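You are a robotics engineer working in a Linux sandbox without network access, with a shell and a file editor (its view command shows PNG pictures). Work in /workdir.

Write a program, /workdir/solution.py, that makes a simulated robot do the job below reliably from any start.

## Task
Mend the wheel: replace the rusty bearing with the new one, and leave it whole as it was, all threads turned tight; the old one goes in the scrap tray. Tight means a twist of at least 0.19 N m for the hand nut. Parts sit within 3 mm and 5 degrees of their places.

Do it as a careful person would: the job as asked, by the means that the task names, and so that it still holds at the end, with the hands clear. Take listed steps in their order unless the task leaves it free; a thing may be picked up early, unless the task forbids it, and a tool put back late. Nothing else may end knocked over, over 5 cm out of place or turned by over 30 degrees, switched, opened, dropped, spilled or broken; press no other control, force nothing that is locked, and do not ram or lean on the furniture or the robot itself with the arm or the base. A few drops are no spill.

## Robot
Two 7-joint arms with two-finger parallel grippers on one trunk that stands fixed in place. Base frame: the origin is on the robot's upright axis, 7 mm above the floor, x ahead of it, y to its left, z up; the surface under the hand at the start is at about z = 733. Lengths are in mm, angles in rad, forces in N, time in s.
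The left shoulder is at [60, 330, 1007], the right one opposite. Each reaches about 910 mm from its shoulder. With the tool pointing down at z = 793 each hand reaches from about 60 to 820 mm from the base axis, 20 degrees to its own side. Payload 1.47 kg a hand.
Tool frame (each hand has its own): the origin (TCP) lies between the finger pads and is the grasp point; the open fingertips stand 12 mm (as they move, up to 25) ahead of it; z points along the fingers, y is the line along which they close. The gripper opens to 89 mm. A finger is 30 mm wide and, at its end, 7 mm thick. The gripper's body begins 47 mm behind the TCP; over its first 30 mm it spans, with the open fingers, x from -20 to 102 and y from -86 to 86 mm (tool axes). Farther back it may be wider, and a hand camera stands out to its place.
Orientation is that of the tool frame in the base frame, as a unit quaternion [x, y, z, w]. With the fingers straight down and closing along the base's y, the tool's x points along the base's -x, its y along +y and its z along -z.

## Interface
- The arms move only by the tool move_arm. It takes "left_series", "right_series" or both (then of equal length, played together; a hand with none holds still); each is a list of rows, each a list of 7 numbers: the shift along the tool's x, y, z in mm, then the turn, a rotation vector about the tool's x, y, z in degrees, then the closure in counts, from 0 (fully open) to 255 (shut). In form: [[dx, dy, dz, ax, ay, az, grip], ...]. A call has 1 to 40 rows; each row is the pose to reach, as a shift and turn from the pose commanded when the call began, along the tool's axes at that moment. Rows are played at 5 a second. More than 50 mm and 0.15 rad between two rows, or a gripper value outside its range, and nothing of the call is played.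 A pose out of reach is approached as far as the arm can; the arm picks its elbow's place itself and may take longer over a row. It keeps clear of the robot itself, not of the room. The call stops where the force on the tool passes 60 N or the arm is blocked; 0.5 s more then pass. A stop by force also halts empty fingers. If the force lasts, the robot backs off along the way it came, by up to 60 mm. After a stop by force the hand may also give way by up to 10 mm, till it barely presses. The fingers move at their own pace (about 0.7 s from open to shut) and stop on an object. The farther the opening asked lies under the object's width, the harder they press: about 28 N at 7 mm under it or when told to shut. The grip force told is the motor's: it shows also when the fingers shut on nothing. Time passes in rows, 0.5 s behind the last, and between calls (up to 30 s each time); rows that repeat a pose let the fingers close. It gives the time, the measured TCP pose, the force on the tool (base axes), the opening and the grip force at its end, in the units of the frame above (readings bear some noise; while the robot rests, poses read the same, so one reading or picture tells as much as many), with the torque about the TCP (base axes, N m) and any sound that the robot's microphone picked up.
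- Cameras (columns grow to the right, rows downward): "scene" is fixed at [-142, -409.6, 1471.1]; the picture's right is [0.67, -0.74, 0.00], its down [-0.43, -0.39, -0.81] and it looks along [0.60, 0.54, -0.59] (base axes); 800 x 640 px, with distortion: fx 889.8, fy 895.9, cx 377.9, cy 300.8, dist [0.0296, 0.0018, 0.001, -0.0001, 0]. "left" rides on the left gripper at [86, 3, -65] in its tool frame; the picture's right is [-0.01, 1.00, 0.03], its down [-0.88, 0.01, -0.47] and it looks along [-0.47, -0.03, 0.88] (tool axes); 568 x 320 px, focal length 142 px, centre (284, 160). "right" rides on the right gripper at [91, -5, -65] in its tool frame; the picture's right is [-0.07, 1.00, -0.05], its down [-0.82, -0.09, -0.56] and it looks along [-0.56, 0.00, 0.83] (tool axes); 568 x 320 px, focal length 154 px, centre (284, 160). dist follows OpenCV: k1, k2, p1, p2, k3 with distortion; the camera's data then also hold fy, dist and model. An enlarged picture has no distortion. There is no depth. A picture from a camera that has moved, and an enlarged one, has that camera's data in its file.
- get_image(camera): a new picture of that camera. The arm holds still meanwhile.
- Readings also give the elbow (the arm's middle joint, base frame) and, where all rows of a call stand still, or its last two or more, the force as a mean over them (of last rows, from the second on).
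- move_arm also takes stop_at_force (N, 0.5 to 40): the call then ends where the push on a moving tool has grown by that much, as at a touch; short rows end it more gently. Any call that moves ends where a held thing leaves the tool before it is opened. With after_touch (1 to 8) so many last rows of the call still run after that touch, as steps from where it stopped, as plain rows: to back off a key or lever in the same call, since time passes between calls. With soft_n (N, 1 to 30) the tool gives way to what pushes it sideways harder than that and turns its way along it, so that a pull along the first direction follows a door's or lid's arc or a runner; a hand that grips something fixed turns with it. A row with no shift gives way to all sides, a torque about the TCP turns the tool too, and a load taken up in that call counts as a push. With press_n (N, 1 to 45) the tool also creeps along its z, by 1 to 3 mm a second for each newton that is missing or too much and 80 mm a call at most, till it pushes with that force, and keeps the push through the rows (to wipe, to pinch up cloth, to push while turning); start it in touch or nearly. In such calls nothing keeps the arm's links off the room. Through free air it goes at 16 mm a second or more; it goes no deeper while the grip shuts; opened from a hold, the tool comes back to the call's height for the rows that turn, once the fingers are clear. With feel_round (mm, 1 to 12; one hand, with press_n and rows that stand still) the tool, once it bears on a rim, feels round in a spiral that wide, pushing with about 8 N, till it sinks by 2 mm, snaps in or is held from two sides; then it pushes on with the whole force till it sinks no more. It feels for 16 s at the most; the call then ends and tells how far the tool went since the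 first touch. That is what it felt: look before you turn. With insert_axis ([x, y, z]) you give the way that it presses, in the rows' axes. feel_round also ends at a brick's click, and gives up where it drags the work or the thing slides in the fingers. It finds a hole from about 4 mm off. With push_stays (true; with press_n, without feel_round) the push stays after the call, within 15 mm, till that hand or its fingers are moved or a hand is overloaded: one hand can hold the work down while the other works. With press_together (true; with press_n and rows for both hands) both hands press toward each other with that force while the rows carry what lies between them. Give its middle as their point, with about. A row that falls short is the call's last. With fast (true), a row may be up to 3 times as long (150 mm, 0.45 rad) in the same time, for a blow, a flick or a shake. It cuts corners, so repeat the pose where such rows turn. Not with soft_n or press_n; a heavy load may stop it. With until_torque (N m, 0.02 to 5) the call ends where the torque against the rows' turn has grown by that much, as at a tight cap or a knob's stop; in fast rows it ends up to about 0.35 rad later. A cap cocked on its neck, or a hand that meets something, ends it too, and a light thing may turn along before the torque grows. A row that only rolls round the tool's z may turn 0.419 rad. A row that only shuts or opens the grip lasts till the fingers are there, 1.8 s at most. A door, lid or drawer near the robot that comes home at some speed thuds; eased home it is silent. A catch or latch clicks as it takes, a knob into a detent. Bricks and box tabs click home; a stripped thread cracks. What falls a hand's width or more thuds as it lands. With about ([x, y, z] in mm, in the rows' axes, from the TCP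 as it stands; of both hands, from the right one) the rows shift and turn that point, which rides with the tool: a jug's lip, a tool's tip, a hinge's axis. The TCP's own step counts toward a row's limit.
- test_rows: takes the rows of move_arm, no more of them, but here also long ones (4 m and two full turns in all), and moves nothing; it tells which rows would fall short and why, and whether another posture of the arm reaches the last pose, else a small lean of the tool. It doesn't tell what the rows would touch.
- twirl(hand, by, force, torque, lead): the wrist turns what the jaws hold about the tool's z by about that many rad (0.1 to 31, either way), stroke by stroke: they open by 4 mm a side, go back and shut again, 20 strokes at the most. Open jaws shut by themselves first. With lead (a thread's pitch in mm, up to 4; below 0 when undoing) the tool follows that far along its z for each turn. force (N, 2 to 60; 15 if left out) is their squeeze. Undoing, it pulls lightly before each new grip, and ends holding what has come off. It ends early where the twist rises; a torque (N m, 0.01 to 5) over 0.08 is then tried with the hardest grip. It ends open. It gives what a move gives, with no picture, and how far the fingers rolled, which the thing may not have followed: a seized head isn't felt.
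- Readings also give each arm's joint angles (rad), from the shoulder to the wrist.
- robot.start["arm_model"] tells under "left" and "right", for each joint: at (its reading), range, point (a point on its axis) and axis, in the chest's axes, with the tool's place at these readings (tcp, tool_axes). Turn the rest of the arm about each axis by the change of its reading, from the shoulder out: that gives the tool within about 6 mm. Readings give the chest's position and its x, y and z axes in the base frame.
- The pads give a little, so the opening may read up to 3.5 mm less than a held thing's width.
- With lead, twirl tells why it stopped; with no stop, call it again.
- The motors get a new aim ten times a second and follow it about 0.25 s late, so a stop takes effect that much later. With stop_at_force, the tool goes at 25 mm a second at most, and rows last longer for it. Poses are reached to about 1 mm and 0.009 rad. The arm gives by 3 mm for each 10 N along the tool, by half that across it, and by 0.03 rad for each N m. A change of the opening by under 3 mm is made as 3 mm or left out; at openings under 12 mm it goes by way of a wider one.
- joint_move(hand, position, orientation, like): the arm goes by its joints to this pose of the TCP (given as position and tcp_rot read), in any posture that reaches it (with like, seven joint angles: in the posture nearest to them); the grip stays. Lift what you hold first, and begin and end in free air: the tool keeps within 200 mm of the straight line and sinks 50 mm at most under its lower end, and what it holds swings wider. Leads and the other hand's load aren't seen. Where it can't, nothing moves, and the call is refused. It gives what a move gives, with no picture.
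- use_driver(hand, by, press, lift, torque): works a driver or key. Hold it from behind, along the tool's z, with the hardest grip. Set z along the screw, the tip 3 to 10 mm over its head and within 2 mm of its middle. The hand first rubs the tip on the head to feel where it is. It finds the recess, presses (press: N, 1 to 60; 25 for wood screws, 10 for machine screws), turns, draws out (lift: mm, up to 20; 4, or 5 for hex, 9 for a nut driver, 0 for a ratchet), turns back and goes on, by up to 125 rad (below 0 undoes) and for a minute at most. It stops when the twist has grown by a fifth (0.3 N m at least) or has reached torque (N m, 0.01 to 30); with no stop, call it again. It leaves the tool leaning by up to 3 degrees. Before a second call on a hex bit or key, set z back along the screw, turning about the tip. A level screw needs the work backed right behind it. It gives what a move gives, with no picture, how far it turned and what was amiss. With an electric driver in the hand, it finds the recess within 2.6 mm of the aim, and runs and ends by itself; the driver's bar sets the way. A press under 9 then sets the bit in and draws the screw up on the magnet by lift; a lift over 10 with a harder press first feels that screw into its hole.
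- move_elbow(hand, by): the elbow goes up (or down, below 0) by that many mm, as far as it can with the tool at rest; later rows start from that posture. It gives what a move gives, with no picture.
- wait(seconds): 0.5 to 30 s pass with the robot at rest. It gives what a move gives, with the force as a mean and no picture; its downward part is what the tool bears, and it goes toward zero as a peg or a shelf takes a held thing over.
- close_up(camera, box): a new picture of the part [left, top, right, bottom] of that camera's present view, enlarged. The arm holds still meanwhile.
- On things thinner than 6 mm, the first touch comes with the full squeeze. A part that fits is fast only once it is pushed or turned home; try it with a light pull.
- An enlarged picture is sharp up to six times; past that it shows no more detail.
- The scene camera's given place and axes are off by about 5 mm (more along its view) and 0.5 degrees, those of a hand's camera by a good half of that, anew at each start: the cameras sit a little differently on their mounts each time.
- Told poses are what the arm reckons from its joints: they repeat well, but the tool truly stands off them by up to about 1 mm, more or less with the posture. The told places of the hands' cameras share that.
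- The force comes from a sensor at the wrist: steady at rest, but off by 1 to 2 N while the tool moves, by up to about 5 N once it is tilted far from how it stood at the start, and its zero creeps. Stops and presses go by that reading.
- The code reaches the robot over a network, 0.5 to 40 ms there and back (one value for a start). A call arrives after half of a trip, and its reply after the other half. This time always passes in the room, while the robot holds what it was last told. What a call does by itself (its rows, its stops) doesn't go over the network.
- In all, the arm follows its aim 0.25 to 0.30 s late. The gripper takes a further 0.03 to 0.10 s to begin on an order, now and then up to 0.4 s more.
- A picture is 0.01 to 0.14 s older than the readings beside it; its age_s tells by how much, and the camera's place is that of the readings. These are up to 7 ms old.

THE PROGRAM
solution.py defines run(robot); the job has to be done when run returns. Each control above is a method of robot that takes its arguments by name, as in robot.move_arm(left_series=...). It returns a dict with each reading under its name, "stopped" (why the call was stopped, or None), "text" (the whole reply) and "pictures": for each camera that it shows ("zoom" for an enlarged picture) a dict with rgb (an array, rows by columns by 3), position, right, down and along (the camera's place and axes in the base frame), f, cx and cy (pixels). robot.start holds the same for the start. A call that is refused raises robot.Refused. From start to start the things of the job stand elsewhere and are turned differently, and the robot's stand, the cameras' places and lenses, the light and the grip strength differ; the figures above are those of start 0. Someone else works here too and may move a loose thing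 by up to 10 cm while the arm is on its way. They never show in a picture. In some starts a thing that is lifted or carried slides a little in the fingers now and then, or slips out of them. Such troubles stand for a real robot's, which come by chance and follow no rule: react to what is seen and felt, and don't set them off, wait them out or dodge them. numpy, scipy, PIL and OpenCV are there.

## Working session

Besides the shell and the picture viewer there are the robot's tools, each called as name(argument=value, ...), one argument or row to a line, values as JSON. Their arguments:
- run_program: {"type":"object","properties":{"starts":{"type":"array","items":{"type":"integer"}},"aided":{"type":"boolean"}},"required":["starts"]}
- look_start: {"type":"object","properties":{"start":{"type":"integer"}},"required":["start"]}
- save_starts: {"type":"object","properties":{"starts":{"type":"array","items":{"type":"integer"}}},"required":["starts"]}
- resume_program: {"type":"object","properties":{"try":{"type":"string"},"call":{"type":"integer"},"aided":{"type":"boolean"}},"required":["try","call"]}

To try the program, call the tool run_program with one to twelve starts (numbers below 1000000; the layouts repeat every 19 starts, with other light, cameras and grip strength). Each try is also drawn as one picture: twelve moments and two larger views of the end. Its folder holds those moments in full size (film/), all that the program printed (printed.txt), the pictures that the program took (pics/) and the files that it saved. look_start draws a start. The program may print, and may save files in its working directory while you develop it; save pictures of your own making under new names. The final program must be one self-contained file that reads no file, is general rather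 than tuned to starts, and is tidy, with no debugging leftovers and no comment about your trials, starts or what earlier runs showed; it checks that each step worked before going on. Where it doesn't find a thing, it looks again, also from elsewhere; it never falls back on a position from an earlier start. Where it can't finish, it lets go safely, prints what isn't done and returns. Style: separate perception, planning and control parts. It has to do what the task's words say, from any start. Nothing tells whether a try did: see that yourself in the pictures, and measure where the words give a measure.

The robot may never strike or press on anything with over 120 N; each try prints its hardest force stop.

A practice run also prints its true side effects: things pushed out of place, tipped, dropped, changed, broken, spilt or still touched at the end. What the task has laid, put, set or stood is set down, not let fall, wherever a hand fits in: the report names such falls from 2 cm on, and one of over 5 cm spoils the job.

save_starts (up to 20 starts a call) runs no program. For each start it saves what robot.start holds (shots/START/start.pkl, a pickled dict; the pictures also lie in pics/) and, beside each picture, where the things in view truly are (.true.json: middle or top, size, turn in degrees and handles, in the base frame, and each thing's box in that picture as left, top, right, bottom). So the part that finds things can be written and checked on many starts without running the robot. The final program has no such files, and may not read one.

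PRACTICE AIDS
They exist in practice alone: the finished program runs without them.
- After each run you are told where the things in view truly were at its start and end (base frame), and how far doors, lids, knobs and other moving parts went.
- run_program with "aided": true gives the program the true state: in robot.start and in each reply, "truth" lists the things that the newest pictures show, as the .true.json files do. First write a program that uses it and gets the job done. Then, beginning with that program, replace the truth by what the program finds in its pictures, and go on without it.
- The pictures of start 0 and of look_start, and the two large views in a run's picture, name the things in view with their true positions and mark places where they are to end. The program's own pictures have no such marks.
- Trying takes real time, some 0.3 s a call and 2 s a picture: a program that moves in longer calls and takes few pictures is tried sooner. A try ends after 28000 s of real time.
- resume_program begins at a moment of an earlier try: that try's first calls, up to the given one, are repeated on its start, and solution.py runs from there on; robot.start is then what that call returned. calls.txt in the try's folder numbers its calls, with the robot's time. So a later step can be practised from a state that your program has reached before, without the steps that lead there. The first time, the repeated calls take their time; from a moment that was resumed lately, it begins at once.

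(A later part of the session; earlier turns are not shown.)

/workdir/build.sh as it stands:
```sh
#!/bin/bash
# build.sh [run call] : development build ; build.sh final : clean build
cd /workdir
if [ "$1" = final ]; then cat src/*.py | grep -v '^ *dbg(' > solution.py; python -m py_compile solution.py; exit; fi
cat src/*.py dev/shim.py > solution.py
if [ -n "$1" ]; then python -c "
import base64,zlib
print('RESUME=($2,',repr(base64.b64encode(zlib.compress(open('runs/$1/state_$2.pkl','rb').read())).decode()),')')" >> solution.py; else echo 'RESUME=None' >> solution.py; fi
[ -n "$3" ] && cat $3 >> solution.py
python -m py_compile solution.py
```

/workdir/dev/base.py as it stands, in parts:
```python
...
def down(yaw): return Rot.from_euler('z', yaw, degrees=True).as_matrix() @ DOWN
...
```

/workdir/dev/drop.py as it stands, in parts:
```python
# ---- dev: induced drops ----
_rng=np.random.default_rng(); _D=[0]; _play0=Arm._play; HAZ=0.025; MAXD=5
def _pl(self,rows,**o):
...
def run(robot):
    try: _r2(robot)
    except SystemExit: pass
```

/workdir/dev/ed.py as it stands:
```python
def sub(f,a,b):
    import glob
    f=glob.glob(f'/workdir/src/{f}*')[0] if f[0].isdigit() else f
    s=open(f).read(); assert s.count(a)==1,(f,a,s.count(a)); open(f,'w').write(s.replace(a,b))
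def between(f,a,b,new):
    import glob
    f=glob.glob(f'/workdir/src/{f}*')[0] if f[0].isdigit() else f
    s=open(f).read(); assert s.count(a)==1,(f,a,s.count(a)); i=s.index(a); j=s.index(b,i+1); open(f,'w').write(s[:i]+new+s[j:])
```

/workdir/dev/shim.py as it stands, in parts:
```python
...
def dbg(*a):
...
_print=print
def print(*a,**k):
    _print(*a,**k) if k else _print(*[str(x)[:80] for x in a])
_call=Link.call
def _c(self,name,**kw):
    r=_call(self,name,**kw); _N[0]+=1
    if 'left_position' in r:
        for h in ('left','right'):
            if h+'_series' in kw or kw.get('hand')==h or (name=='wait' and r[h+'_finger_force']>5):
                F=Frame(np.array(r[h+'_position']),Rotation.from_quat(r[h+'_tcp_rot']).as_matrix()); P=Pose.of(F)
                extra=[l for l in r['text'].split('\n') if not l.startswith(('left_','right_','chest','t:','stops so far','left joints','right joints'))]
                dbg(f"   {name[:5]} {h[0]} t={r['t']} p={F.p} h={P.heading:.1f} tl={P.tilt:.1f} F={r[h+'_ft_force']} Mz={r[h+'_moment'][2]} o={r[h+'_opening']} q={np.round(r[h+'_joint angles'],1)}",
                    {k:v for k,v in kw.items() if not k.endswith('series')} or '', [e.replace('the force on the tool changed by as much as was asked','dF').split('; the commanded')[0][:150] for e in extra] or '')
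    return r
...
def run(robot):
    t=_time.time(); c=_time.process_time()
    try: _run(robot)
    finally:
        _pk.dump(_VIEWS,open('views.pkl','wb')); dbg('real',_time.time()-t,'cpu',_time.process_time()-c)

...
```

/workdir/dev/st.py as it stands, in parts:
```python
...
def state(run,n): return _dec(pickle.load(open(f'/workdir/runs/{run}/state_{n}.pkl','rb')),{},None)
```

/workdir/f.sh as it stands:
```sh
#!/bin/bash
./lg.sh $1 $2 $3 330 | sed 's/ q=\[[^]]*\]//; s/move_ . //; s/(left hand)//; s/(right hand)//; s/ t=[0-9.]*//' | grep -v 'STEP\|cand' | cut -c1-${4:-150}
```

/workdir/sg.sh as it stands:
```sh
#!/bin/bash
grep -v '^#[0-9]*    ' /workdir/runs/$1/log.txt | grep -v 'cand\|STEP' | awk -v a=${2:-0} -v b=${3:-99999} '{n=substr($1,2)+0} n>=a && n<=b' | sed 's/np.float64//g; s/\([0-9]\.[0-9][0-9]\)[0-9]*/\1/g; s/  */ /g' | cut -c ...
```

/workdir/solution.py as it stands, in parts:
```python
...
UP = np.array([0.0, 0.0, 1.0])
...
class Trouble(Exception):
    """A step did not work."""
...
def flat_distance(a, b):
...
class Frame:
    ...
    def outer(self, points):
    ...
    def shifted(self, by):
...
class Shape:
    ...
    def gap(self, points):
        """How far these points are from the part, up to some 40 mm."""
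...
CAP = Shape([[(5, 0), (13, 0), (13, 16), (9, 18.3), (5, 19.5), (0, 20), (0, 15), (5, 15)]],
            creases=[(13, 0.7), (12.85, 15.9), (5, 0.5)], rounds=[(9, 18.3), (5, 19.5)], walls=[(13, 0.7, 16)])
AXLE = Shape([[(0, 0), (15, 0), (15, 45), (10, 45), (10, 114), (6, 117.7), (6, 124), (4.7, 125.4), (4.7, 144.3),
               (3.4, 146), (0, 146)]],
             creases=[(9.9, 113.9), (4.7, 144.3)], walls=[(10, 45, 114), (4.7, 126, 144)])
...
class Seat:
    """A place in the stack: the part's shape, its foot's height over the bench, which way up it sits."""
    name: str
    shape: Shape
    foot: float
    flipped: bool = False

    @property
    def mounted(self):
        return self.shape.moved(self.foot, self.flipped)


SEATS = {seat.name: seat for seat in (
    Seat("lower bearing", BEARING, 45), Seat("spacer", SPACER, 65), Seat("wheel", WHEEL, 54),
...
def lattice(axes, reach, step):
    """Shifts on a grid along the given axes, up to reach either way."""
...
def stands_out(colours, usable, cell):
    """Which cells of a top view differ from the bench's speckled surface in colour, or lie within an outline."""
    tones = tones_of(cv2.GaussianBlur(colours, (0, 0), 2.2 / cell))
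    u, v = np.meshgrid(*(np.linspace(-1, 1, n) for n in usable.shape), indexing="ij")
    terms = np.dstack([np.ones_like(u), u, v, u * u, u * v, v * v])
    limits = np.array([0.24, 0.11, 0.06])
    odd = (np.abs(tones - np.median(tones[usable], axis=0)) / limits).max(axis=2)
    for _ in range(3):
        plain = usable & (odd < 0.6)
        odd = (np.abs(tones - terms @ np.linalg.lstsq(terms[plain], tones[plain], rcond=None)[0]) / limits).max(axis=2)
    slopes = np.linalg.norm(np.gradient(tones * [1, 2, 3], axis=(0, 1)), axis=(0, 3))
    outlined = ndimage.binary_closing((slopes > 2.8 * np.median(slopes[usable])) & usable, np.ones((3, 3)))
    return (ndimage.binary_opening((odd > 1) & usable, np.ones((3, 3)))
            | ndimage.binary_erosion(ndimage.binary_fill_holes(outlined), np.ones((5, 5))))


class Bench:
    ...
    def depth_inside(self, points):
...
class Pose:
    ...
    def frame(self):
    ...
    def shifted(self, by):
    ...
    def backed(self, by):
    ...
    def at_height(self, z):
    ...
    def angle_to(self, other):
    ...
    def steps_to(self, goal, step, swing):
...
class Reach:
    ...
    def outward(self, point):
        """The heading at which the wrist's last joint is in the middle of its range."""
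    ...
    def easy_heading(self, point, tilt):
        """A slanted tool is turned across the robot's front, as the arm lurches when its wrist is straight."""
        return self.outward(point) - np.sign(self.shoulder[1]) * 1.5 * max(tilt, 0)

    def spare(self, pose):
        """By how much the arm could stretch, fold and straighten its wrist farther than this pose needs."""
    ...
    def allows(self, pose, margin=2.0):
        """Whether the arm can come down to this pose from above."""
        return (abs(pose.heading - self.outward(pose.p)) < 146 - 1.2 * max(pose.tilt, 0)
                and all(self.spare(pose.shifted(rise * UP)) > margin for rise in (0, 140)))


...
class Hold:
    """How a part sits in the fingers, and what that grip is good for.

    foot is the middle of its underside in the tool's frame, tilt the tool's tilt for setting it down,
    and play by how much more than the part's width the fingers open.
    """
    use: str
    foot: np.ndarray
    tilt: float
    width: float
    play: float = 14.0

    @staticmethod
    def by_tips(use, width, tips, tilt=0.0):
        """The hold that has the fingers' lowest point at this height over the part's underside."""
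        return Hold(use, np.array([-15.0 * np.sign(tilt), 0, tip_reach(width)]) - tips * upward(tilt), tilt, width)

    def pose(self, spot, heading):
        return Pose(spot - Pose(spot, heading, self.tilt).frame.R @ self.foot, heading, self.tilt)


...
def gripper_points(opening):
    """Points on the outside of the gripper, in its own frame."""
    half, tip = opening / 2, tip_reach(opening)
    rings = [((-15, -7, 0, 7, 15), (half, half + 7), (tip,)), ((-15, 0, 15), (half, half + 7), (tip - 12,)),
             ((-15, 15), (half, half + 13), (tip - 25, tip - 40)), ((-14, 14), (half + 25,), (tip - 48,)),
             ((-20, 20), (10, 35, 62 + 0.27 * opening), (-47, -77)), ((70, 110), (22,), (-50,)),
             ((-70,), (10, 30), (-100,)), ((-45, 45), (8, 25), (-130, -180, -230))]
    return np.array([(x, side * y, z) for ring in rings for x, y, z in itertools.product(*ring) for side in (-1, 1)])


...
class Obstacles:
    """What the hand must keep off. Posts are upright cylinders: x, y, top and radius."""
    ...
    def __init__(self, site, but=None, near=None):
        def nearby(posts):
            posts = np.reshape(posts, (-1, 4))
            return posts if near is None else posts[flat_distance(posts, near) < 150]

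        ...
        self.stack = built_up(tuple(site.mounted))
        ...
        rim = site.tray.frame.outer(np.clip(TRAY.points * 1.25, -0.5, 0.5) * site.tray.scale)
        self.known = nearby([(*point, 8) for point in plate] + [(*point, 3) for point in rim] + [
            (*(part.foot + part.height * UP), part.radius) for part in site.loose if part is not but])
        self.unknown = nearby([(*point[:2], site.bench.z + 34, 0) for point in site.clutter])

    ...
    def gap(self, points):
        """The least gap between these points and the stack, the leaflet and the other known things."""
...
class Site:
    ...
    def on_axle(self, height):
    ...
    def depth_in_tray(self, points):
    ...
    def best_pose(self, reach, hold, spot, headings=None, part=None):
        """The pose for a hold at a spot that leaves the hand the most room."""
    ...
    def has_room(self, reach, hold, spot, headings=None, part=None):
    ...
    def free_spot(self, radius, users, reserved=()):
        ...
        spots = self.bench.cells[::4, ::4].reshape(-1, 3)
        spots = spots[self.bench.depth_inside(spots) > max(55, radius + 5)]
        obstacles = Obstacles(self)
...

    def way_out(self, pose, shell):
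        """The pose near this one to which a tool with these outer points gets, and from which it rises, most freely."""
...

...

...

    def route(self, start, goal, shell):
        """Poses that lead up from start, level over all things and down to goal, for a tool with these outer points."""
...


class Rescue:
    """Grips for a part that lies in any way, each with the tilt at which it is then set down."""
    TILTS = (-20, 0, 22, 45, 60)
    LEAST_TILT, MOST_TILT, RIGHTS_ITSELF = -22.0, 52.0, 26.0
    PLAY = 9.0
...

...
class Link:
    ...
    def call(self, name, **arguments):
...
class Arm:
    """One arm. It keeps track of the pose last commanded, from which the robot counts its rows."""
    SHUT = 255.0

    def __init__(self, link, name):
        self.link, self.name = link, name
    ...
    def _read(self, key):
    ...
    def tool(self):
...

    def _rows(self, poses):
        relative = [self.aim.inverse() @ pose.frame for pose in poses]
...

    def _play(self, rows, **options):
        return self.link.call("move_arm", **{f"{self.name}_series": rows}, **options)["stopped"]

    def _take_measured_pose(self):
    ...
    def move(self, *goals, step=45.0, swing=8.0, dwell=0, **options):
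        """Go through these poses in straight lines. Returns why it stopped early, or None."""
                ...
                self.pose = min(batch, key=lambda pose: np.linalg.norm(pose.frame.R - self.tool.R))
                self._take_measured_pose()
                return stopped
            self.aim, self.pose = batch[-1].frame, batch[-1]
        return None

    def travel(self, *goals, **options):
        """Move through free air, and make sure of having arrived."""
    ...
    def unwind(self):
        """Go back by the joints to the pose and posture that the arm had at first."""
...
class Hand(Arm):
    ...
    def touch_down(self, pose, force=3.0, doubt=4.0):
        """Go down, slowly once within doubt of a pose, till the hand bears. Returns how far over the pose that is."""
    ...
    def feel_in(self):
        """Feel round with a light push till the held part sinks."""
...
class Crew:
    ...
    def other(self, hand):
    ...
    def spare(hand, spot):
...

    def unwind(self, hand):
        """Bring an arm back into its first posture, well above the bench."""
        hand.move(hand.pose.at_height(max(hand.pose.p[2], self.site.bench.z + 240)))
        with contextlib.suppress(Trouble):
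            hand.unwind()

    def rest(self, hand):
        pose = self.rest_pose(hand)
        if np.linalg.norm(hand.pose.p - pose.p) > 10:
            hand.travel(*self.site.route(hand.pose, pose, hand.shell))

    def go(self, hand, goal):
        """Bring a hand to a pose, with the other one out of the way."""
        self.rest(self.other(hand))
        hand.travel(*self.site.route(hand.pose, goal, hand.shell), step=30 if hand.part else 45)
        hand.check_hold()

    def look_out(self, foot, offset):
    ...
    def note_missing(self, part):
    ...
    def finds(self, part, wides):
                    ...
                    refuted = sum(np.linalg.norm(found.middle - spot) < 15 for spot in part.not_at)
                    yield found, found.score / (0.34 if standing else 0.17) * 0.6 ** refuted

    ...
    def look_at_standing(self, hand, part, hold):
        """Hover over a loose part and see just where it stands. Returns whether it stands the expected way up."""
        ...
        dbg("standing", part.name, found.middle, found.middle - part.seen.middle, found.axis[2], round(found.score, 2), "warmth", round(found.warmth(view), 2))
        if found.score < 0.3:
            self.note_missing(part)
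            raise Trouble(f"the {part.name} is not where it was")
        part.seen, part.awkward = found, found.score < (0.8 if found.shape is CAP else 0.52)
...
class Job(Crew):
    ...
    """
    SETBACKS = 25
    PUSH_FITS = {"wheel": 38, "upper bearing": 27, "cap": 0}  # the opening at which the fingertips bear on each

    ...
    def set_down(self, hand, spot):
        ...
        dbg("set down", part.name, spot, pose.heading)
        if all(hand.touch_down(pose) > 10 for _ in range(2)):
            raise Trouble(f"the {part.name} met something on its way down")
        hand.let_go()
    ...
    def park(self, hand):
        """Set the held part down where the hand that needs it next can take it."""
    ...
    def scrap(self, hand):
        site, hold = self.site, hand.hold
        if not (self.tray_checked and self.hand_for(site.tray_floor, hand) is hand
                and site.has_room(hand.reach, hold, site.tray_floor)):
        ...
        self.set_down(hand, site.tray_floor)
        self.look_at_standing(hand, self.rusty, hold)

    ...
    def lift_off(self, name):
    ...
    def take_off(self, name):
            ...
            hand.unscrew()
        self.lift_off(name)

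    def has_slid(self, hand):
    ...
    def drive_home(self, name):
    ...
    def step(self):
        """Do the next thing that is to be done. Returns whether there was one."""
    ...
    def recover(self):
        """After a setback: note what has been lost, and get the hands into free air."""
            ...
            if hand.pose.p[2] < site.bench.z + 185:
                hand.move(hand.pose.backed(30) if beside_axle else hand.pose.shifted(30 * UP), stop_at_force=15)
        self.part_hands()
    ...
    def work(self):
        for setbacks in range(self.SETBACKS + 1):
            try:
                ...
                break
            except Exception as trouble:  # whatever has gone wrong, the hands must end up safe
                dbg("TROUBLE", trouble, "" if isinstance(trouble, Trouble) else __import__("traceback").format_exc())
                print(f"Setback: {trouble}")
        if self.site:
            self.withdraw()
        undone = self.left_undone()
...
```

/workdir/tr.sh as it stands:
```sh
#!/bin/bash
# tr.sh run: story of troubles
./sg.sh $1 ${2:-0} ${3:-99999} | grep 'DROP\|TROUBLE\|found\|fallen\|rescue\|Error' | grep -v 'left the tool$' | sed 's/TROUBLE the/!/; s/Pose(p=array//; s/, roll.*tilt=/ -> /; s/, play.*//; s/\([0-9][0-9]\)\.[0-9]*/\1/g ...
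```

```bash
cd /workdir && python - <<'E'
exec(open('/workdir/dev/ed.py').read())
sub('20',"1.5 * max(tilt, 0)","1.5 * np.clip(tilt, 0, 42)")
sub('20',"(abs(pose.heading - self.outward(pose.p)) < 146 - 1.2 * max(pose.tilt, 0)","(abs(pose.heading - self.easy_heading(pose.p, pose.tilt)) < np.interp(pose.tilt, [0, 40, 60], [146, 38, 15])")
sub('20',"for rise in (0, 140)))","for rise in (0, 80)))")
sub('21',"""        spots = spots[self.bench.depth_inside(spots) > max(55, radius + 5)]""","""        spots = spots[(self.bench.depth_inside(spots) > max(55, radius + 5)) & (self.depth_in_tray(spots) < 0)]""")
sub('21',"    def way_out(",'''    def tray_spot(self, reach, hold):
        """The place nearest the tray's middle at which this arm can set a bearing down, or None."""
        shifts = sorted(lattice(self.tray.frame.R.T[:2], 20, 10), key=np.linalg.norm)
        return next((spot for spot in self.tray_floor + shifts if self.has_room(reach, hold, spot)), None)

    def way_out(''')
between('21',"    def route(","\n\nclass Rescue",'''    def _clear_height(self, obstacles, pose, shell):
        """How high a tool with these outer points must be to pass over all things at this place."""
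        points = pose.at_height(0).frame.outer(shell)
        for height in self.bench.z + 58 - points[:, 2].min() + np.arange(0, 300, 3.0):
            if all(obstacles.gap(points + (height + rise) * UP) > 12 for rise in (0, 30, 60)):
                return height
        raise Trouble("there is no clear way")

    def route(self, start, goal, shell):
        """Poses that lead up from start, in an arch over all things and down to goal."""
        if flat_distance(start.p, goal.p) < 8 and start.angle_to(goal) < 8:
            return [goal]
        obstacles = Obstacles(self)
        obstacles.known = np.vstack([obstacles.known, (*self.on_axle(AXLE.height), 18)])
        poses = [start] + start.steps_to(goal, 15, 10)
        heights = ndimage.maximum_filter1d([self._clear_height(obstacles, pose, shell) for pose in poses], 5)
        heights[[0, -1]] = np.maximum(heights[[0, -1]], [start.p[2], goal.p[2]])
        corners = [0]
        while corners[-1] < len(poses) - 1:
            last = corners[-1]
            corners.append(max(range(len(poses) - 1, last, -1), key=lambda i: round((heights[i] - heights[last]) / (i - last), 1)))
        return [poses[i].at_height(heights[i]) for i in corners] + [goal]
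''')
sub('21',"""    and play by how much more than the part's width the fingers open.
""","""    play by how much more than the part's width the fingers open, and sag how far it may have slid down.
""")
sub('21',"    play: float = 14.0\n","    play: float = 14.0\n    sag: float = 9.0\n")
sub('30',"""        return self.link.call("move_arm", **{f"{self.name}_series": rows}, **options)["stopped"]
""","""        reply = self.link.call("move_arm", **{f"{self.name}_series": rows}, **options)
        return reply["stopped"] or (self.SHORT if self.SHORT in reply["text"] else None)
""")
sub('30',"    SHUT = 255.0\n","    SHUT = 255.0\n    SHORT = \"out of reach\"\n")
sub('30',"""                self._take_measured_pose()
                return stopped
""","""                self._take_measured_pose()
                if stopped == self.SHORT:
                    self.hampered = True
                    raise Trouble(f"the {self.name} arm cannot go on")
                return stopped
""")
sub('30',"    def _rows(",'''    @property
    def twisted(self):
        """Whether the upper arm has crept round so far that the shoulder may lurch or come to its end."""
        return abs(self._read("joint angles")[2]) > max(1.4, abs(self.first_posture[2]) + 0.3)

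    def _rows(''')
between('40',"    def unwind(self, hand):","    def rest(",'''    def unwind(self, hand):
        """Bring an arm back into its first posture, from well above the bench."""
        with contextlib.suppress(Trouble):
            self.rest(hand)
        with contextlib.suppress(Trouble):
            if hand.pose.p[2] > self.site.bench.z + 150:
                hand.unwind()

''')
sub('40',"""        self.rest(self.other(hand))
""","""        self.rest(self.other(hand))
        if hand.twisted and not hand.part:
            self.unwind(hand)
""")
sub('40',"""        if all(hand.touch_down(pose) > 10 for _ in range(2)):
""","""        if all(hand.touch_down(pose) > hand.hold.sag for _ in range(2)):
            hand.hold = replace(hand.hold, sag=hand.tool.p[2] - pose.p[2] + 3)
""")
between('40',"        if not (self.tray_checked and self.hand_for","        self.look_at_standing(hand, self.rusty",'''        spot = site.tray_spot(hand.reach, hold) if self.tray_checked else None
        if spot is None:
            return self.park(hand)
        self.tray_checked = False
        self.set_down(hand, spot)
''')
between('40',"        for _ in range(3):\n            rise = hand.touch_down(hand.pose.at","        self.lift_off(name)\n        raise",'''        for attempt in range(5):
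            if attempt:
                hand.feel_in()
            rise = hand.touch_down(hand.pose.at_height(first_touch.p[2]), force=5)
            dbg("put on", name, rise)
            if rise < 4:
                return self.drive_home(name)
''')
sub('40',"""                hand.move(hand.pose.backed(30) if beside_axle""","""                with contextlib.suppress(Trouble):
                    hand.move(hand.pose.backed(30) if beside_axle""")
sub('40',"    SETBACKS = 25\n","    STEPS, SETBACKS = 150, 25\n")
between('40',"        for setbacks in range(self.SETBACKS + 1):","            except Exception",'''        setbacks, upset = 0, False
        for _ in range(self.STEPS):
            try:
                if upset and self.site:
                    self.recover()
                upset = False
                if setbacks >= self.SETBACKS or not self.step():
                    break
''')
sub('40',"""                print(f"Setback: {trouble}")
""","""                print(f"Setback: {trouble}")
                setbacks, upset = setbacks + 1, True
""")
sub('/workdir/dev/shim.py',"    r=_call(self,name,**kw); _N[0]+=1\n","    if _N[0]>MAXCALLS: _print('CALL CAP'); raise SystemExit\n    r=_call(self,name,**kw); _N[0]+=1\n")
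sub('/workdir/dev/shim.py',"_N=[0]\n","_N=[0]; MAXCALLS=1000\n")
sub('/workdir/dev/shim.py',"    finally:\n","    except SystemExit: pass\n    finally:\n")
E
./build.sh final; python dev/names.py solution.py; ./f.sh 023_start26 1129 1154 150 | grep -v "^#11[345][0-9] p.*o=\(88\|6\)" | head -30
python - <<'E'
exec(open('/workdir/dev/fb.py').read())
j=state('023_start25',223) if os.path.exists('runs/023_start25/state_223.pkl') else state('023_start25',224); s=j.site; h=j.hands[1]
t=time.time(); sp=s.tray_spot(h.reach,h.hold); print(sp,s.tray_floor,time.time()-t)
p=s.best_pose(h.reach,h.hold,sp); t=time.time()
for r in s.route(h.pose,p.shifted(40*UP),gripper_points(34)): print(np.round(r.p),round(r.heading),round(h.reach.spare(r)))
print(time.time()-t)
E
```

```text
unused eye in outline
never used: []
unknown attrs: ['Refused']
long lines: 4
#1129 p=[482.2 36.1 846.4] h=-34.9 tl=0.1 F=[0.3,-1.2,-4.6] Mz=0.01 o=45.9 {'saf': 5} ['SR 4 : dF']
#1129 put on wheel 3.99
#1130 p=[482.4 35.9 846.3] h=-34.9 tl=0.1 F=[-1.7,1.7,3.2] Mz=0.0 o=45.9 
#1131 p=[482.9 35.6 845.4] h=-34.9 tl=0.4 F=[-0.7,0.9,6.8] Mz=0.0 o=45.9 
#1132 p=[484.1 34.9 844.8] h=-34.9 tl=0.4 F=[-1.1,1.6,14.0] Mz=-0.01 o=45.9 
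#1133 p=[485.4 34.3 843.7] h=-34.9 tl=0.7 F=[0.8,0.0,17.4] Mz=-0.01 o=45.9 
#1134 p=[485.3 34.3 840.6] h=-35.0 tl=0.8 F=[0.2,0.5,18.5] Mz=-0.06 o=45.9 
#1134 pressed [-0.1 1.7 23.1] -0.80 0
#1135 p=[485.5 34.2 840.6] h=-34.9 tl=-0.1 F=[-0.3,-1.7,-4.4] Mz=-0.01 o=45.9 
#1136 p=[485.6 34.2 840.8] h=-34.9 tl=-0.1 F=[-0.3,-0.5,1.0] Mz=0.0 o=59.9 
#1137 p=[485.3 34.9 923. ] h=-34.8 tl=-0.1 F=[-0.2,-0.5,0.8] Mz=0.0 o=59.9 
#1140 seat wheel [0. 0. 2.77] 0.62 warmth 0.02
#1141 p=[483.1 36.3 871.8] h=-34.9 tl=0.0 F=[-0.4,-0.5,0.9] Mz=0.0 o=34.8 
#1142 p=[483.3 36.1 867.7] h=-34.9 tl=-0.0 F=[-0.1,-0.6,1.0] Mz=0.0 o=34.8 {'saf': 5} 
#1143 p=[483.6 35.9 863.8] h=-34.9 tl=-0.1 F=[-0.7,-0.5,1.2] Mz=0.01 o=34.8 {'saf': 5} ['SR 6 : dF']
#1144 p=[483.5 35.4 863.7] h=-34.9 tl=0.0 F=[-2.7,1.5,9.4] Mz=0.0 o=35.1 
#1145 p=[483.5 35.4 863.5] h=-34.9 tl=0.1 F=[-3.9,2.3,16.4] Mz=0.01 o=35.9 
#1146 p=[483.2 35.6 863.3] h=-34.6 tl=0.0 F=[-6.5,4.4,24.5] Mz=-0.02 o=31.1 
#1147 p=[482.2 36.3 861.6] h=-34.7 tl=0.2 F=[-5.2,4.9,27.9] Mz=0.01 o=34.4 
#1148 p=[482. 36.3 861.4] h=-34.7 tl=0.2 F=[-6.5,6.2,34.6] Mz=0.02 o=35.1 
#1149 p=[480.1 36. 860.8] h=-34.8 tl=0.2 F=[-8.7,7.8,41.6] Mz=0.09 o=28.1 
#1149 pressed [-8. 8.3 40.4] -0.53 0
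#1150 p=[480.3 36.2 860.5] h=-34.8 tl=0.0 F=[-2.2,1.0,6.1] Mz=0.02 o=33.7 ['SR 1 : the held thing left the tool']
#1151 p=[481. 36.2 868. ] h=-34.9 tl=0.3 F=[-0.4,-0.7,0.9] Mz=0.0 o=36.3 
#1154 seat wheel [ 0. 0. -0.72] 0.87 warmth 0.04
[722.75 -72.44 746.5 ] [722.75 -72.44 746.5 ] 0.04360699653625488
[480. 174. 825.] 50 65
[581.  71. 849.] 38 60
[672. -21. 849.] 27 33
[723. -72. 825.] 21 11
[723. -72. 821.] 21 11
0.01974773406982422
```

```bash
cd /workdir && python - <<'E'
exec(open('/workdir/dev/ed.py').read())
sub('/workdir/dev/shim.py',"_print(*[str(x)[:80] for x in a])","_print(*[str(x).replace('arm did not get there: stopped in row','').replace('Setback: the','!')[:64] for x in a])")
E
./build.sh
```

```text
(no output)
```

run_program(
  starts=[25,26,27,33,37,34],
)

```text
start 25: the program ran to its end; ended at 566 s after 442 calls; force stops 0; side effects: none; picture: runs/024_start25/film.png
truly, at the start (base frame, mm): bearing middle [512.0, 58.0, 752.0], turned 39.0 degrees; tyred wheel middle [690.0, 72.0, 820.0], turned -89.0 degrees; bearing middle [690.0, 72.0, 844.0], turned -89.0 degrees; thrust washer middle [690.0, 72.0, 856.0], turned -89.0 degrees; hand nut middle [690.0, 72.0, 865.0], turned 47.0 degrees; axle cap middle [690.0, 72.0, 881.0], turned -89.0 degrees; scrap tray top [720.0, -71.0, 746.0], turned -26.0 degrees
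truly, at the end (base frame, mm): tyred wheel middle [691.0, 72.0, 820.0], turned -91.0 degrees; bearing middle [690.0, 72.0, 844.0], turned -90.0 degrees; thrust washer middle [690.0, 72.0, 856.0], turned -89.0 degrees; hand nut middle [690.0, 72.0, 864.0], turned 31.0 degrees; axle cap middle [690.0, 72.0, 881.0], turned -89.0 degrees; rusty bearing middle [722.0, -73.0, 756.0], turned -100.0 degrees; scrap tray top [720.0, -71.0, 746.0], turned -26.0 degrees
The wheel is mended.

start 26: the program ran to its end; ended at 827 s after 664 calls; force stops 0; side effects: none; picture: runs/024_start26/film.png
truly, at the start (base frame, mm): bearing middle [362.0, -114.0, 747.0], turned -168.0 degrees; tyred wheel middle [483.0, 36.0, 812.0], turned -92.0 degrees; bearing middle [483.0, 36.0, 835.0], turned -92.0 degrees; thrust washer middle [483.0, 36.0, 846.0], turned -92.0 degrees; hand nut middle [483.0, 36.0, 855.0], turned -92.0 degrees; axle cap middle [483.0, 36.0, 871.0], turned -92.0 degrees; scrap tray top [483.0, -96.0, 742.0], turned 13.0 degrees; scrap tray middle [483.0, -96.0, 754.0], turned 13.0 degrees; wood block middle [385.0, 209.0, 745.0], turned -74.0 degrees; light switch rocker middle [841.0, -191.0, 1191.0], turned to 7.0 degrees (shut -7.0, open 7.0)
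truly, at the end (base frame, mm): tyred wheel middle [483.0, 36.0, 812.0], turned -92.0 degrees; bearing middle [483.0, 36.0, 836.0], turned -112.0 degrees; thrust washer middle [483.0, 36.0, 847.0], turned -90.0 degrees; hand nut middle [483.0, 36.0, 855.0], turned -104.0 degrees; axle cap middle [483.0, 36.0, 871.0], turned -98.0 degrees; rusty bearing middle [489.0, -92.0, 751.0], turned -121.0 degrees; scrap tray top [483.0, -96.0, 742.0], turned 13.0 degrees; touch-up caddy middle [402.0, 495.0, 763.0], turned -94.0 degrees; wood block middle [385.0, 209.0, 745.0], turned -74.0 degrees
truly, parts that move: light switch rocker turns from -7 (shut) to 7 (open) degrees: 7 at the start, 7 to 7 on the way, 7 at the end
! left  14 (left hand): the held thing left the tool; the comman
Setback: a finger met something beside the spacer
! left  2 (left hand): the held thing left the tool; the command
The wheel is mended.

start 27: the program ran to its end; ended at 473 s after 359 calls; force stops 0; side effects: none; picture: runs/024_start27/film.png
truly, at the start (base frame, mm): tyred wheel middle [501.0, 9.0, 813.0], turned -86.0 degrees; bearing middle [298.0, -112.0, 746.0], turned -54.0 degrees; thrust washer middle [501.0, 9.0, 848.0], turned -86.0 degrees; hand nut middle [501.0, 9.0, 857.0], turned -86.0 degrees; axle cap middle [501.0, 9.0, 873.0], turned -86.0 degrees; rusty bearing middle [501.0, 9.0, 837.0], turned -86.0 degrees; scrap tray top [496.0, -147.0, 740.0], turned -37.0 degrees; wood block middle [428.0, 100.0, 744.0], turned -105.0 degrees; scrap tray middle [496.0, -147.0, 751.0], turned -37.0 degrees
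truly, at the end (base frame, mm): tyred wheel middle [501.0, 9.0, 813.0], turned -86.0 degrees; bearing middle [501.0, 9.0, 837.0], turned 153.0 degrees; thrust washer middle [501.0, 9.0, 848.0], turned -85.0 degrees; hand nut middle [501.0, 9.0, 857.0], turned 163.0 degrees; axle cap middle [501.0, 9.0, 873.0], turned -86.0 degrees; rusty bearing middle [503.0, -140.0, 750.0], turned -84.0 degrees; scrap tray top [497.0, -145.0, 740.0], turned -37.0 degrees; touch-up caddy middle [389.0, 473.0, 760.0], turned -87.0 degrees
The wheel is mended.

start 33: the program ran to its end; ended at 547 s after 424 calls; force stops 0; side effects: none; picture: runs/024_start33/film.png
truly, at the start (base frame, mm): tyred wheel middle [494.0, -10.0, 818.0], turned -95.0 degrees; bearing middle [316.0, -115.0, 749.0], turned 50.0 degrees; thrust washer middle [494.0, -10.0, 855.0], turned -95.0 degrees; hand nut middle [494.0, -10.0, 864.0], turned -95.0 degrees; axle cap middle [494.0, -10.0, 881.0], turned -95.0 degrees; rusty bearing middle [494.0, -10.0, 843.0], turned -95.0 degrees; scrap tray top [486.0, -137.0, 744.0], turned 78.0 degrees; scrap tray middle [486.0, -137.0, 756.0], turned 78.0 degrees; wood block middle [355.0, 88.0, 756.0], turned 86.0 degrees; leaflet middle [686.0, -79.0, 873.0], turned -91.0 degrees
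truly, at the end (base frame, mm): tyred wheel middle [494.0, -10.0, 818.0], turned -95.0 degrees; bearing middle [495.0, -10.0, 844.0], turned 18.0 degrees; thrust washer middle [496.0, -10.0, 855.0], turned 4.0 degrees; hand nut middle [494.0, -10.0, 864.0], turned 72.0 degrees; axle cap middle [494.0, -10.0, 881.0], turned -91.0 degrees; rusty bearing middle [493.0, -142.0, 754.0], turned 171.0 degrees; scrap tray top [486.0, -137.0, 744.0], turned 78.0 degrees; touch-up caddy middle [479.0, 420.0, 764.0], turned -103.0 degrees
! right  6 (right hand): the held thing left the tool; the comma
The wheel is mended.

start 37: the program ran to its end; ended at 453 s after 353 calls; force stops 0; side effects: none; picture: runs/024_start37/film.png
truly, at the start (base frame, mm): tyred wheel middle [618.0, 8.0, 818.0], turned -128.0 degrees; bearing middle [423.0, -59.0, 750.0], turned 102.0 degrees; thrust washer middle [618.0, 8.0, 854.0], turned -128.0 degrees; hand nut middle [618.0, 8.0, 863.0], turned -128.0 degrees; axle cap middle [618.0, 8.0, 879.0], turned -128.0 degrees; rusty bearing middle [618.0, 8.0, 842.0], turned -128.0 degrees; scrap tray top [497.0, -151.0, 744.0], turned -115.0 degrees; scrap tray middle [497.0, -151.0, 755.0], turned -115.0 degrees
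truly, at the end (base frame, mm): tyred wheel middle [617.0, 8.0, 818.0], turned -128.0 degrees; bearing middle [618.0, 8.0, 842.0], turned 15.0 degrees; thrust washer middle [619.0, 8.0, 854.0], turned -128.0 degrees; hand nut middle [618.0, 8.0, 863.0], turned -64.0 degrees; axle cap middle [618.0, 8.0, 879.0], turned -129.0 degrees; rusty bearing middle [501.0, -153.0, 754.0], turned -126.0 degrees; scrap tray top [497.0, -151.0, 745.0], turned -115.0 degrees
The wheel is mended.

start 34: the program ran to its end; ended at 688 s after 490 calls; force stops 0; side effects: none; picture: runs/024_start34/film.png
truly, at the start (base frame, mm): bearing middle [336.0, -132.0, 747.0], turned 32.0 degrees; tyred wheel middle [533.0, -31.0, 813.0], turned -94.0 degrees; bearing middle [533.0, -31.0, 837.0], turned -94.0 degrees; thrust washer middle [533.0, -31.0, 849.0], turned -94.0 degrees; hand nut middle [533.0, -31.0, 857.0], turned -94.0 degrees; axle cap middle [533.0, -31.0, 874.0], turned -94.0 degrees; scrap tray top [519.0, -178.0, 741.0], turned 59.0 degrees; wood block middle [449.0, 114.0, 745.0], turned -78.0 degrees
truly, at the end (base frame, mm): bearing middle [533.0, -31.0, 790.0], turned 14.0 degrees; tyred wheel middle [533.0, -31.0, 813.0], turned -95.0 degrees; bearing middle [533.0, -31.0, 837.0], turned -98.0 degrees; thrust washer middle [533.0, -30.0, 849.0], turned -95.0 degrees; hand nut middle [533.0, -31.0, 857.0], turned -17.0 degrees; axle cap middle [533.0, -31.0, 874.0], turned -83.0 degrees; rusty bearing middle [519.0, -180.0, 751.0], turned -123.0 degrees; scrap tray top [519.0, -178.0, 741.0], turned 59.0 degrees; touch-up caddy middle [553.0, 409.0, 761.0], turned -92.0 degrees
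The wheel is mended.
```

```bash
cd /workdir; ./tr.sh 024_start26; ./tr.sh 024_start33;  ./sg.sh 024_start33 255 430 | cut -c1-110; for r in runs/024*; do echo $r $(grep -c joint $r/log.txt) $(grep -h ' tight ' $r/log.txt | cut -d' ' -f3) $(grep -h 'seat washer' $r/log.txt | sed 's/.*\[/[/; s/\].*/]/'); done
```

```text
#72 found new bearing [ 362 -113 747] [0. 0. 1.] 0.80
#201 ! left arm:  14 (left hand): the held thing left the tool; the commanded pose is now the m
#232 found spacer [542 123 752] [ 0.5 0.8 -0. ] 0.68
#242 fallen spacer [542 123 750] [-0.0 0.1 -1.9 ] [-0.6 -0.8 0. ] 0.7 3
#242 rescue ([538, 118, 768]), heading=-126, tilt=-20 -> (52), width=(26), 
#244 TROUBLE a finger met something beside the spacer 
#255 fallen spacer [542 123 750] [-0.0 0.0 0.04] [-0.5 -0.8 -0. ] 0.7 3
#255 rescue ([545, 130, 772 ]), heading=65, tilt=-20 -> (52), width=(26), pl
#431 ! left arm:  2 (left hand): the held thing left the tool; the commanded pose is now the me
#558 found nut [487 164 743] [0. 0. 1.] 0.60
#75 found new bearing [ 316 -113 749] [0. 0. 1.] 0.83
#262 ! right arm:  6 (right hand): the held thing left the tool; the commanded pose is now the 
#271 found washer [428 107 741] [0. 0. 1.] 0.95
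#255 standing washer [354.51 179.7 741.97] [-0.23 0.74 -0. ] 0.99 0.96 warmth 0.04
#262 TROUBLE the right arm did not get there: stopped in row 6 (right hand): the held thing left the tool; the
#269 map [ 491.65 -142.01 770. ] 101.66 0.94 [(85, (282.5)), (175, (265.0)), (-95, (282.5)), (-1, (122.5))]
#271 found washer [428.13 107.79 741.97] [0. 0. 1.] 0.95
#275 standing washer [427.37 108.05 741.97] [-0.76 0.27 0. ] 1.0 0.97 warmth 0.04
#284 held washer 0.74 0.75 [-1.02 -0.08 0.89] 0.2
#286 put on washer 0.07
#291 seat washer [1.02 0.22 0. ] 0.89 warmth 0.04
#294 standing nut [344.36 8.79 746.41] [-0.38 -0.16 -0. ] 1.0 0.63 warmth 0.19
#303 held nut 0.73 0.71 [ 0.69 -0.25 0.08] 0.6
#305 put on nut 0.89
#384 tight 0.35
#389 seat nut [ 0. 0. -0.59] 0.76 warmth 0.13
#392 standing cap [374.5 -50.78 749.86] [-0.24 0.26 -0. ] 1.0 0.98 warmth 1.49
#400 held cap 0.08 0.72 [-0.24 0.22 -2.35] 0.3
#402 put on cap -1.17
#402 pressed [0. 0. 0.] -0.17 0
#408 seat cap [0. 0. 0.73] 0.93 warmth 1.36
#418 pressed [-7.5 -5.6 40.1] 3.5 1
#423 seat cap [ 0. 0. -0.04] 0.93 warmth 1.34
#424 real 470.18 cpu 16.21
runs/024_start25 0 0.44 [0.22 0.65 0. ] [0.43 0.3 0. ]
runs/024_start26 1 0.43 [ 0.29 -0.17 0. ] [-0.52 0.64 0. ]
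runs/024_start27 1 0.44 [0.2 0.06 0. ] [0.05 0.26 0. ]
runs/024_start33 0 0.35 [-0. 0.17 0. ] [1.02 0.22 0. ]
runs/024_start34 0 0.42 [ 0.06 -0.06 0. ] [0.46 0.85 0. ]
runs/024_start37 0 0.49 [ 0.36 -0.12 0. ] [ 1.09 -0.28 0. ]
```

```bash
cd /workdir && python - <<'E'
exec(open('/workdir/dev/ed.py').read())
sub('21',"((70, 110), (22,), (-50,)),","((70, 90, 110), (7, 22), (-50, -80)),")
sub('21',"""        self.known = nearby([(*point, 8) for point in plate] + [(*point, 3) for point in rim] + [
""","""        axle = [(*site.on_axle(AXLE.height), 18)] if near is None or flat_distance(near, self.foot) > 32 else []
        self.known = nearby(axle + [(*point, 8) for point in plate] + [(*point, 3) for point in rim] + [
""")
sub('21',"""        obstacles = Obstacles(self)
        obstacles.known = np.vstack([obstacles.known, (*self.on_axle(AXLE.height), 18)])
        poses = [start] + start.steps_to(goal, 15, 10)
""","""        obstacles, poses = Obstacles(self), [start] + start.steps_to(goal, 15, 10)
""")
sub('21',"posts[flat_distance(posts, near) < 150]","posts[flat_distance(posts, near) - posts[:, 3] < 160]")
sub('40',"(0.34 if standing else 0.17)","(0.28 if standing else 0.17)")
sub('40',"""        if found.score < 0.3:
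            self.note_missing(part)""","""        if found.score < 0.3:
            part.not_at.append(part.seen.middle)
            self.note_missing(part)""")
sub('/workdir/dev/drop.py',"HAZ=0.025; MAXD=5","HAZ=0.016; MAXD=3; MAXCALLS=1300")
E
./build.sh; cat dev/drop.py >> solution.py
```

```text
(no output)
```

run_program(
  starts=[44,46,48,50,52,41],
)

```text
start 44: the program ran to its end; ended at 885 s after 713 calls; force stops 0; side effects: hub cap on the floor; picture: runs/025_start44/film.png
truly, at the start (base frame, mm): bearing middle [512.0, 58.0, 752.0], turned 39.0 degrees; tyred wheel middle [690.0, 72.0, 820.0], turned -89.0 degrees; bearing middle [690.0, 72.0, 844.0], turned -89.0 degrees; thrust washer middle [690.0, 72.0, 856.0], turned -89.0 degrees; hand nut middle [690.0, 72.0, 865.0], turned 47.0 degrees; axle cap middle [690.0, 72.0, 881.0], turned -89.0 degrees; scrap tray top [720.0, -71.0, 746.0], turned -26.0 degrees
truly, at the end (base frame, mm): bearing middle [690.0, 72.0, 796.0], turned 78.0 degrees; tyred wheel middle [690.0, 72.0, 820.0], turned -90.0 degrees; bearing middle [690.0, 73.0, 844.0], turned -89.0 degrees; thrust washer middle [690.0, 72.0, 856.0], turned -89.0 degrees; hand nut middle [690.0, 72.0, 864.0], turned 35.0 degrees; rusty bearing middle [715.0, -72.0, 756.0], turned -69.0 degrees; scrap tray top [720.0, -71.0, 746.0], turned -25.0 degrees; scrap tray middle [720.0, -71.0, 758.0], turned -25.0 degrees; leaflet middle [937.0, 60.0, 897.0], turned -87.0 degrees; wood block middle [612.0, 163.0, 750.0], turned -144.0 degrees
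ABORT Setback: the fingers shut to 0 mm, not 25 7 3

start 46: the program ran to its end; ended at 656 s after 493 calls; force stops 0; side effects: none; picture: runs/025_start46/film.png
truly, at the start (base frame, mm): tyred wheel middle [501.0, 9.0, 813.0], turned -86.0 degrees; bearing middle [298.0, -112.0, 746.0], turned -54.0 degrees; thrust washer middle [501.0, 9.0, 848.0], turned -86.0 degrees; hand nut middle [501.0, 9.0, 857.0], turned -86.0 degrees; axle cap middle [501.0, 9.0, 873.0], turned -86.0 degrees; scrap tray top [496.0, -147.0, 740.0], turned -37.0 degrees; wood block middle [428.0, 100.0, 744.0], turned -105.0 degrees; scrap tray middle [496.0, -147.0, 751.0], turned -37.0 degrees; leaflet middle [762.0, 56.0, 885.0], turned -89.0 degrees; touch-up caddy middle [389.0, 472.0, 760.0], turned -87.0 degrees
truly, at the end (base frame, mm): tyred wheel middle [501.0, 9.0, 813.0], turned -87.0 degrees; bearing middle [501.0, 9.0, 837.0], turned 41.0 degrees; thrust washer middle [501.0, 9.0, 848.0], turned -85.0 degrees; hand nut middle [501.0, 9.0, 857.0], turned 163.0 degrees; axle cap middle [501.0, 9.0, 873.0], turned 166.0 degrees; rusty bearing middle [499.0, -146.0, 750.0], turned -88.0 degrees; scrap tray top [496.0, -147.0, 740.0], turned -37.0 degrees; touch-up caddy middle [389.0, 472.0, 760.0], turned -87.0 degrees
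The wheel is mended. 3 2

start 48: the program ran to its end; ended at 769 s after 598 calls; force stops 0; side effects: none; picture: runs/025_start48/film.png
truly, at the start (base frame, mm): bearing middle [499.0, -149.0, 751.0], turned -61.0 degrees; tyred wheel middle [558.0, -26.0, 819.0], turned -90.0 degrees; bearing middle [558.0, -26.0, 843.0], turned -90.0 degrees; thrust washer middle [558.0, -26.0, 854.0], turned -90.0 degrees; hand nut middle [558.0, -26.0, 863.0], turned -90.0 degrees; axle cap middle [558.0, -26.0, 880.0], turned -90.0 degrees; scrap tray top [378.0, -201.0, 745.0], turned 172.0 degrees; scrap tray middle [378.0, -201.0, 757.0], turned 172.0 degrees; wood block middle [410.0, 59.0, 748.0], turned -49.0 degrees
truly, at the end (base frame, mm): 
The wheel is mended. 4 3

start 50: the program ran to its end; ended at 559 s after 437 calls; force stops 0; side effects: none; picture: runs/025_start50/film.png
truly, at the start (base frame, mm): tyred wheel middle [536.0, 79.0, 823.0], turned -93.0 degrees; bearing middle [395.0, -51.0, 755.0], turned 73.0 degrees; thrust washer middle [536.0, 79.0, 858.0], turned -93.0 degrees; hand nut middle [536.0, 79.0, 867.0], turned -93.0 degrees; axle cap middle [536.0, 79.0, 884.0], turned -93.0 degrees; scrap tray top [531.0, -95.0, 750.0], turned -140.0 degrees; wood block middle [480.0, 195.0, 761.0], turned -70.0 degrees; scrap tray middle [531.0, -95.0, 761.0], turned -140.0 degrees
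truly, at the end (base frame, mm): tyred wheel middle [536.0, 79.0, 823.0], turned 123.0 degrees; bearing middle [536.0, 79.0, 847.0], turned -137.0 degrees; thrust washer middle [536.0, 80.0, 859.0], turned 163.0 degrees; hand nut middle [536.0, 79.0, 867.0], turned -62.0 degrees; axle cap middle [536.0, 79.0, 884.0], turned -93.0 degrees; rusty bearing middle [532.0, -95.0, 759.0], turned -117.0 degrees; scrap tray top [531.0, -95.0, 750.0], turned -140.0 degrees; touch-up caddy middle [495.0, 510.0, 773.0], turned -95.0 degrees; wood block middle [480.0, 195.0, 761.0], turned -70.0 degrees
The wheel is mended. 2 2

start 52: the program ran to its end; ended at 672 s after 551 calls; force stops 0; side effects: none; picture: runs/025_start52/film.png
truly, at the start (base frame, mm): tyred wheel middle [494.0, -10.0, 818.0], turned -95.0 degrees; bearing middle [316.0, -115.0, 749.0], turned 50.0 degrees; thrust washer middle [494.0, -10.0, 855.0], turned -95.0 degrees; hand nut middle [494.0, -10.0, 864.0], turned -95.0 degrees; axle cap middle [494.0, -10.0, 881.0], turned -95.0 degrees; rusty bearing middle [494.0, -10.0, 843.0], turned -95.0 degrees; scrap tray top [486.0, -137.0, 744.0], turned 78.0 degrees; wood block middle [355.0, 88.0, 756.0], turned 86.0 degrees; scrap tray middle [486.0, -137.0, 756.0], turned 78.0 degrees; leaflet middle [686.0, -79.0, 873.0], turned -91.0 degrees
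truly, at the end (base frame, mm): 
The wheel is mended. 3 2

start 41: the program ran to its end; ended at 1661 s after 1301 calls; force stops 0; side effects: hub cap is still touched; picture: runs/025_start41/film.png
truly, at the start (base frame, mm): bearing middle [390.0, -25.0, 742.0], turned 157.0 degrees; tyred wheel middle [613.0, 33.0, 809.0], turned -133.0 degrees; bearing middle [613.0, 33.0, 833.0], turned -133.0 degrees; thrust washer middle [613.0, 33.0, 844.0], turned -133.0 degrees; hand nut middle [613.0, 33.0, 854.0], turned 49.0 degrees; axle cap middle [613.0, 33.0, 870.0], turned -133.0 degrees; scrap tray top [516.0, 100.0, 736.0], turned -51.0 degrees; scrap tray middle [516.0, 100.0, 748.0], turned -51.0 degrees
truly, at the end (base frame, mm): tyred wheel middle [614.0, 32.0, 809.0], turned -137.0 degrees; bearing middle [614.0, 32.0, 833.0], turned -133.0 degrees; thrust washer middle [614.0, 32.0, 845.0], turned -133.0 degrees; hand nut middle [613.0, 33.0, 853.0], turned 115.0 degrees; axle cap middle [542.0, -69.0, 783.0], turned -177.0 degrees; rusty bearing middle [518.0, 100.0, 746.0], turned -131.0 degrees; scrap tray top [515.0, 100.0, 736.0], turned -51.0 degrees; scrap tray middle [515.0, 100.0, 748.0], turned -51.0 degrees; leaflet middle [784.0, -116.0, 868.0], turned -117.0 degrees; wood block middle [642.0, 154.0, 739.0], turned -169.0 degrees; door middle [288.0, -913.0, 991.0], turned to 0.0 degrees (shut 0.0, open 100.0)
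truly, parts that move: door turns from 0 (shut) to 100 (open) degrees: 0 at the start, 0 to 0 on the way, 0 at the end
CALL CAP
```

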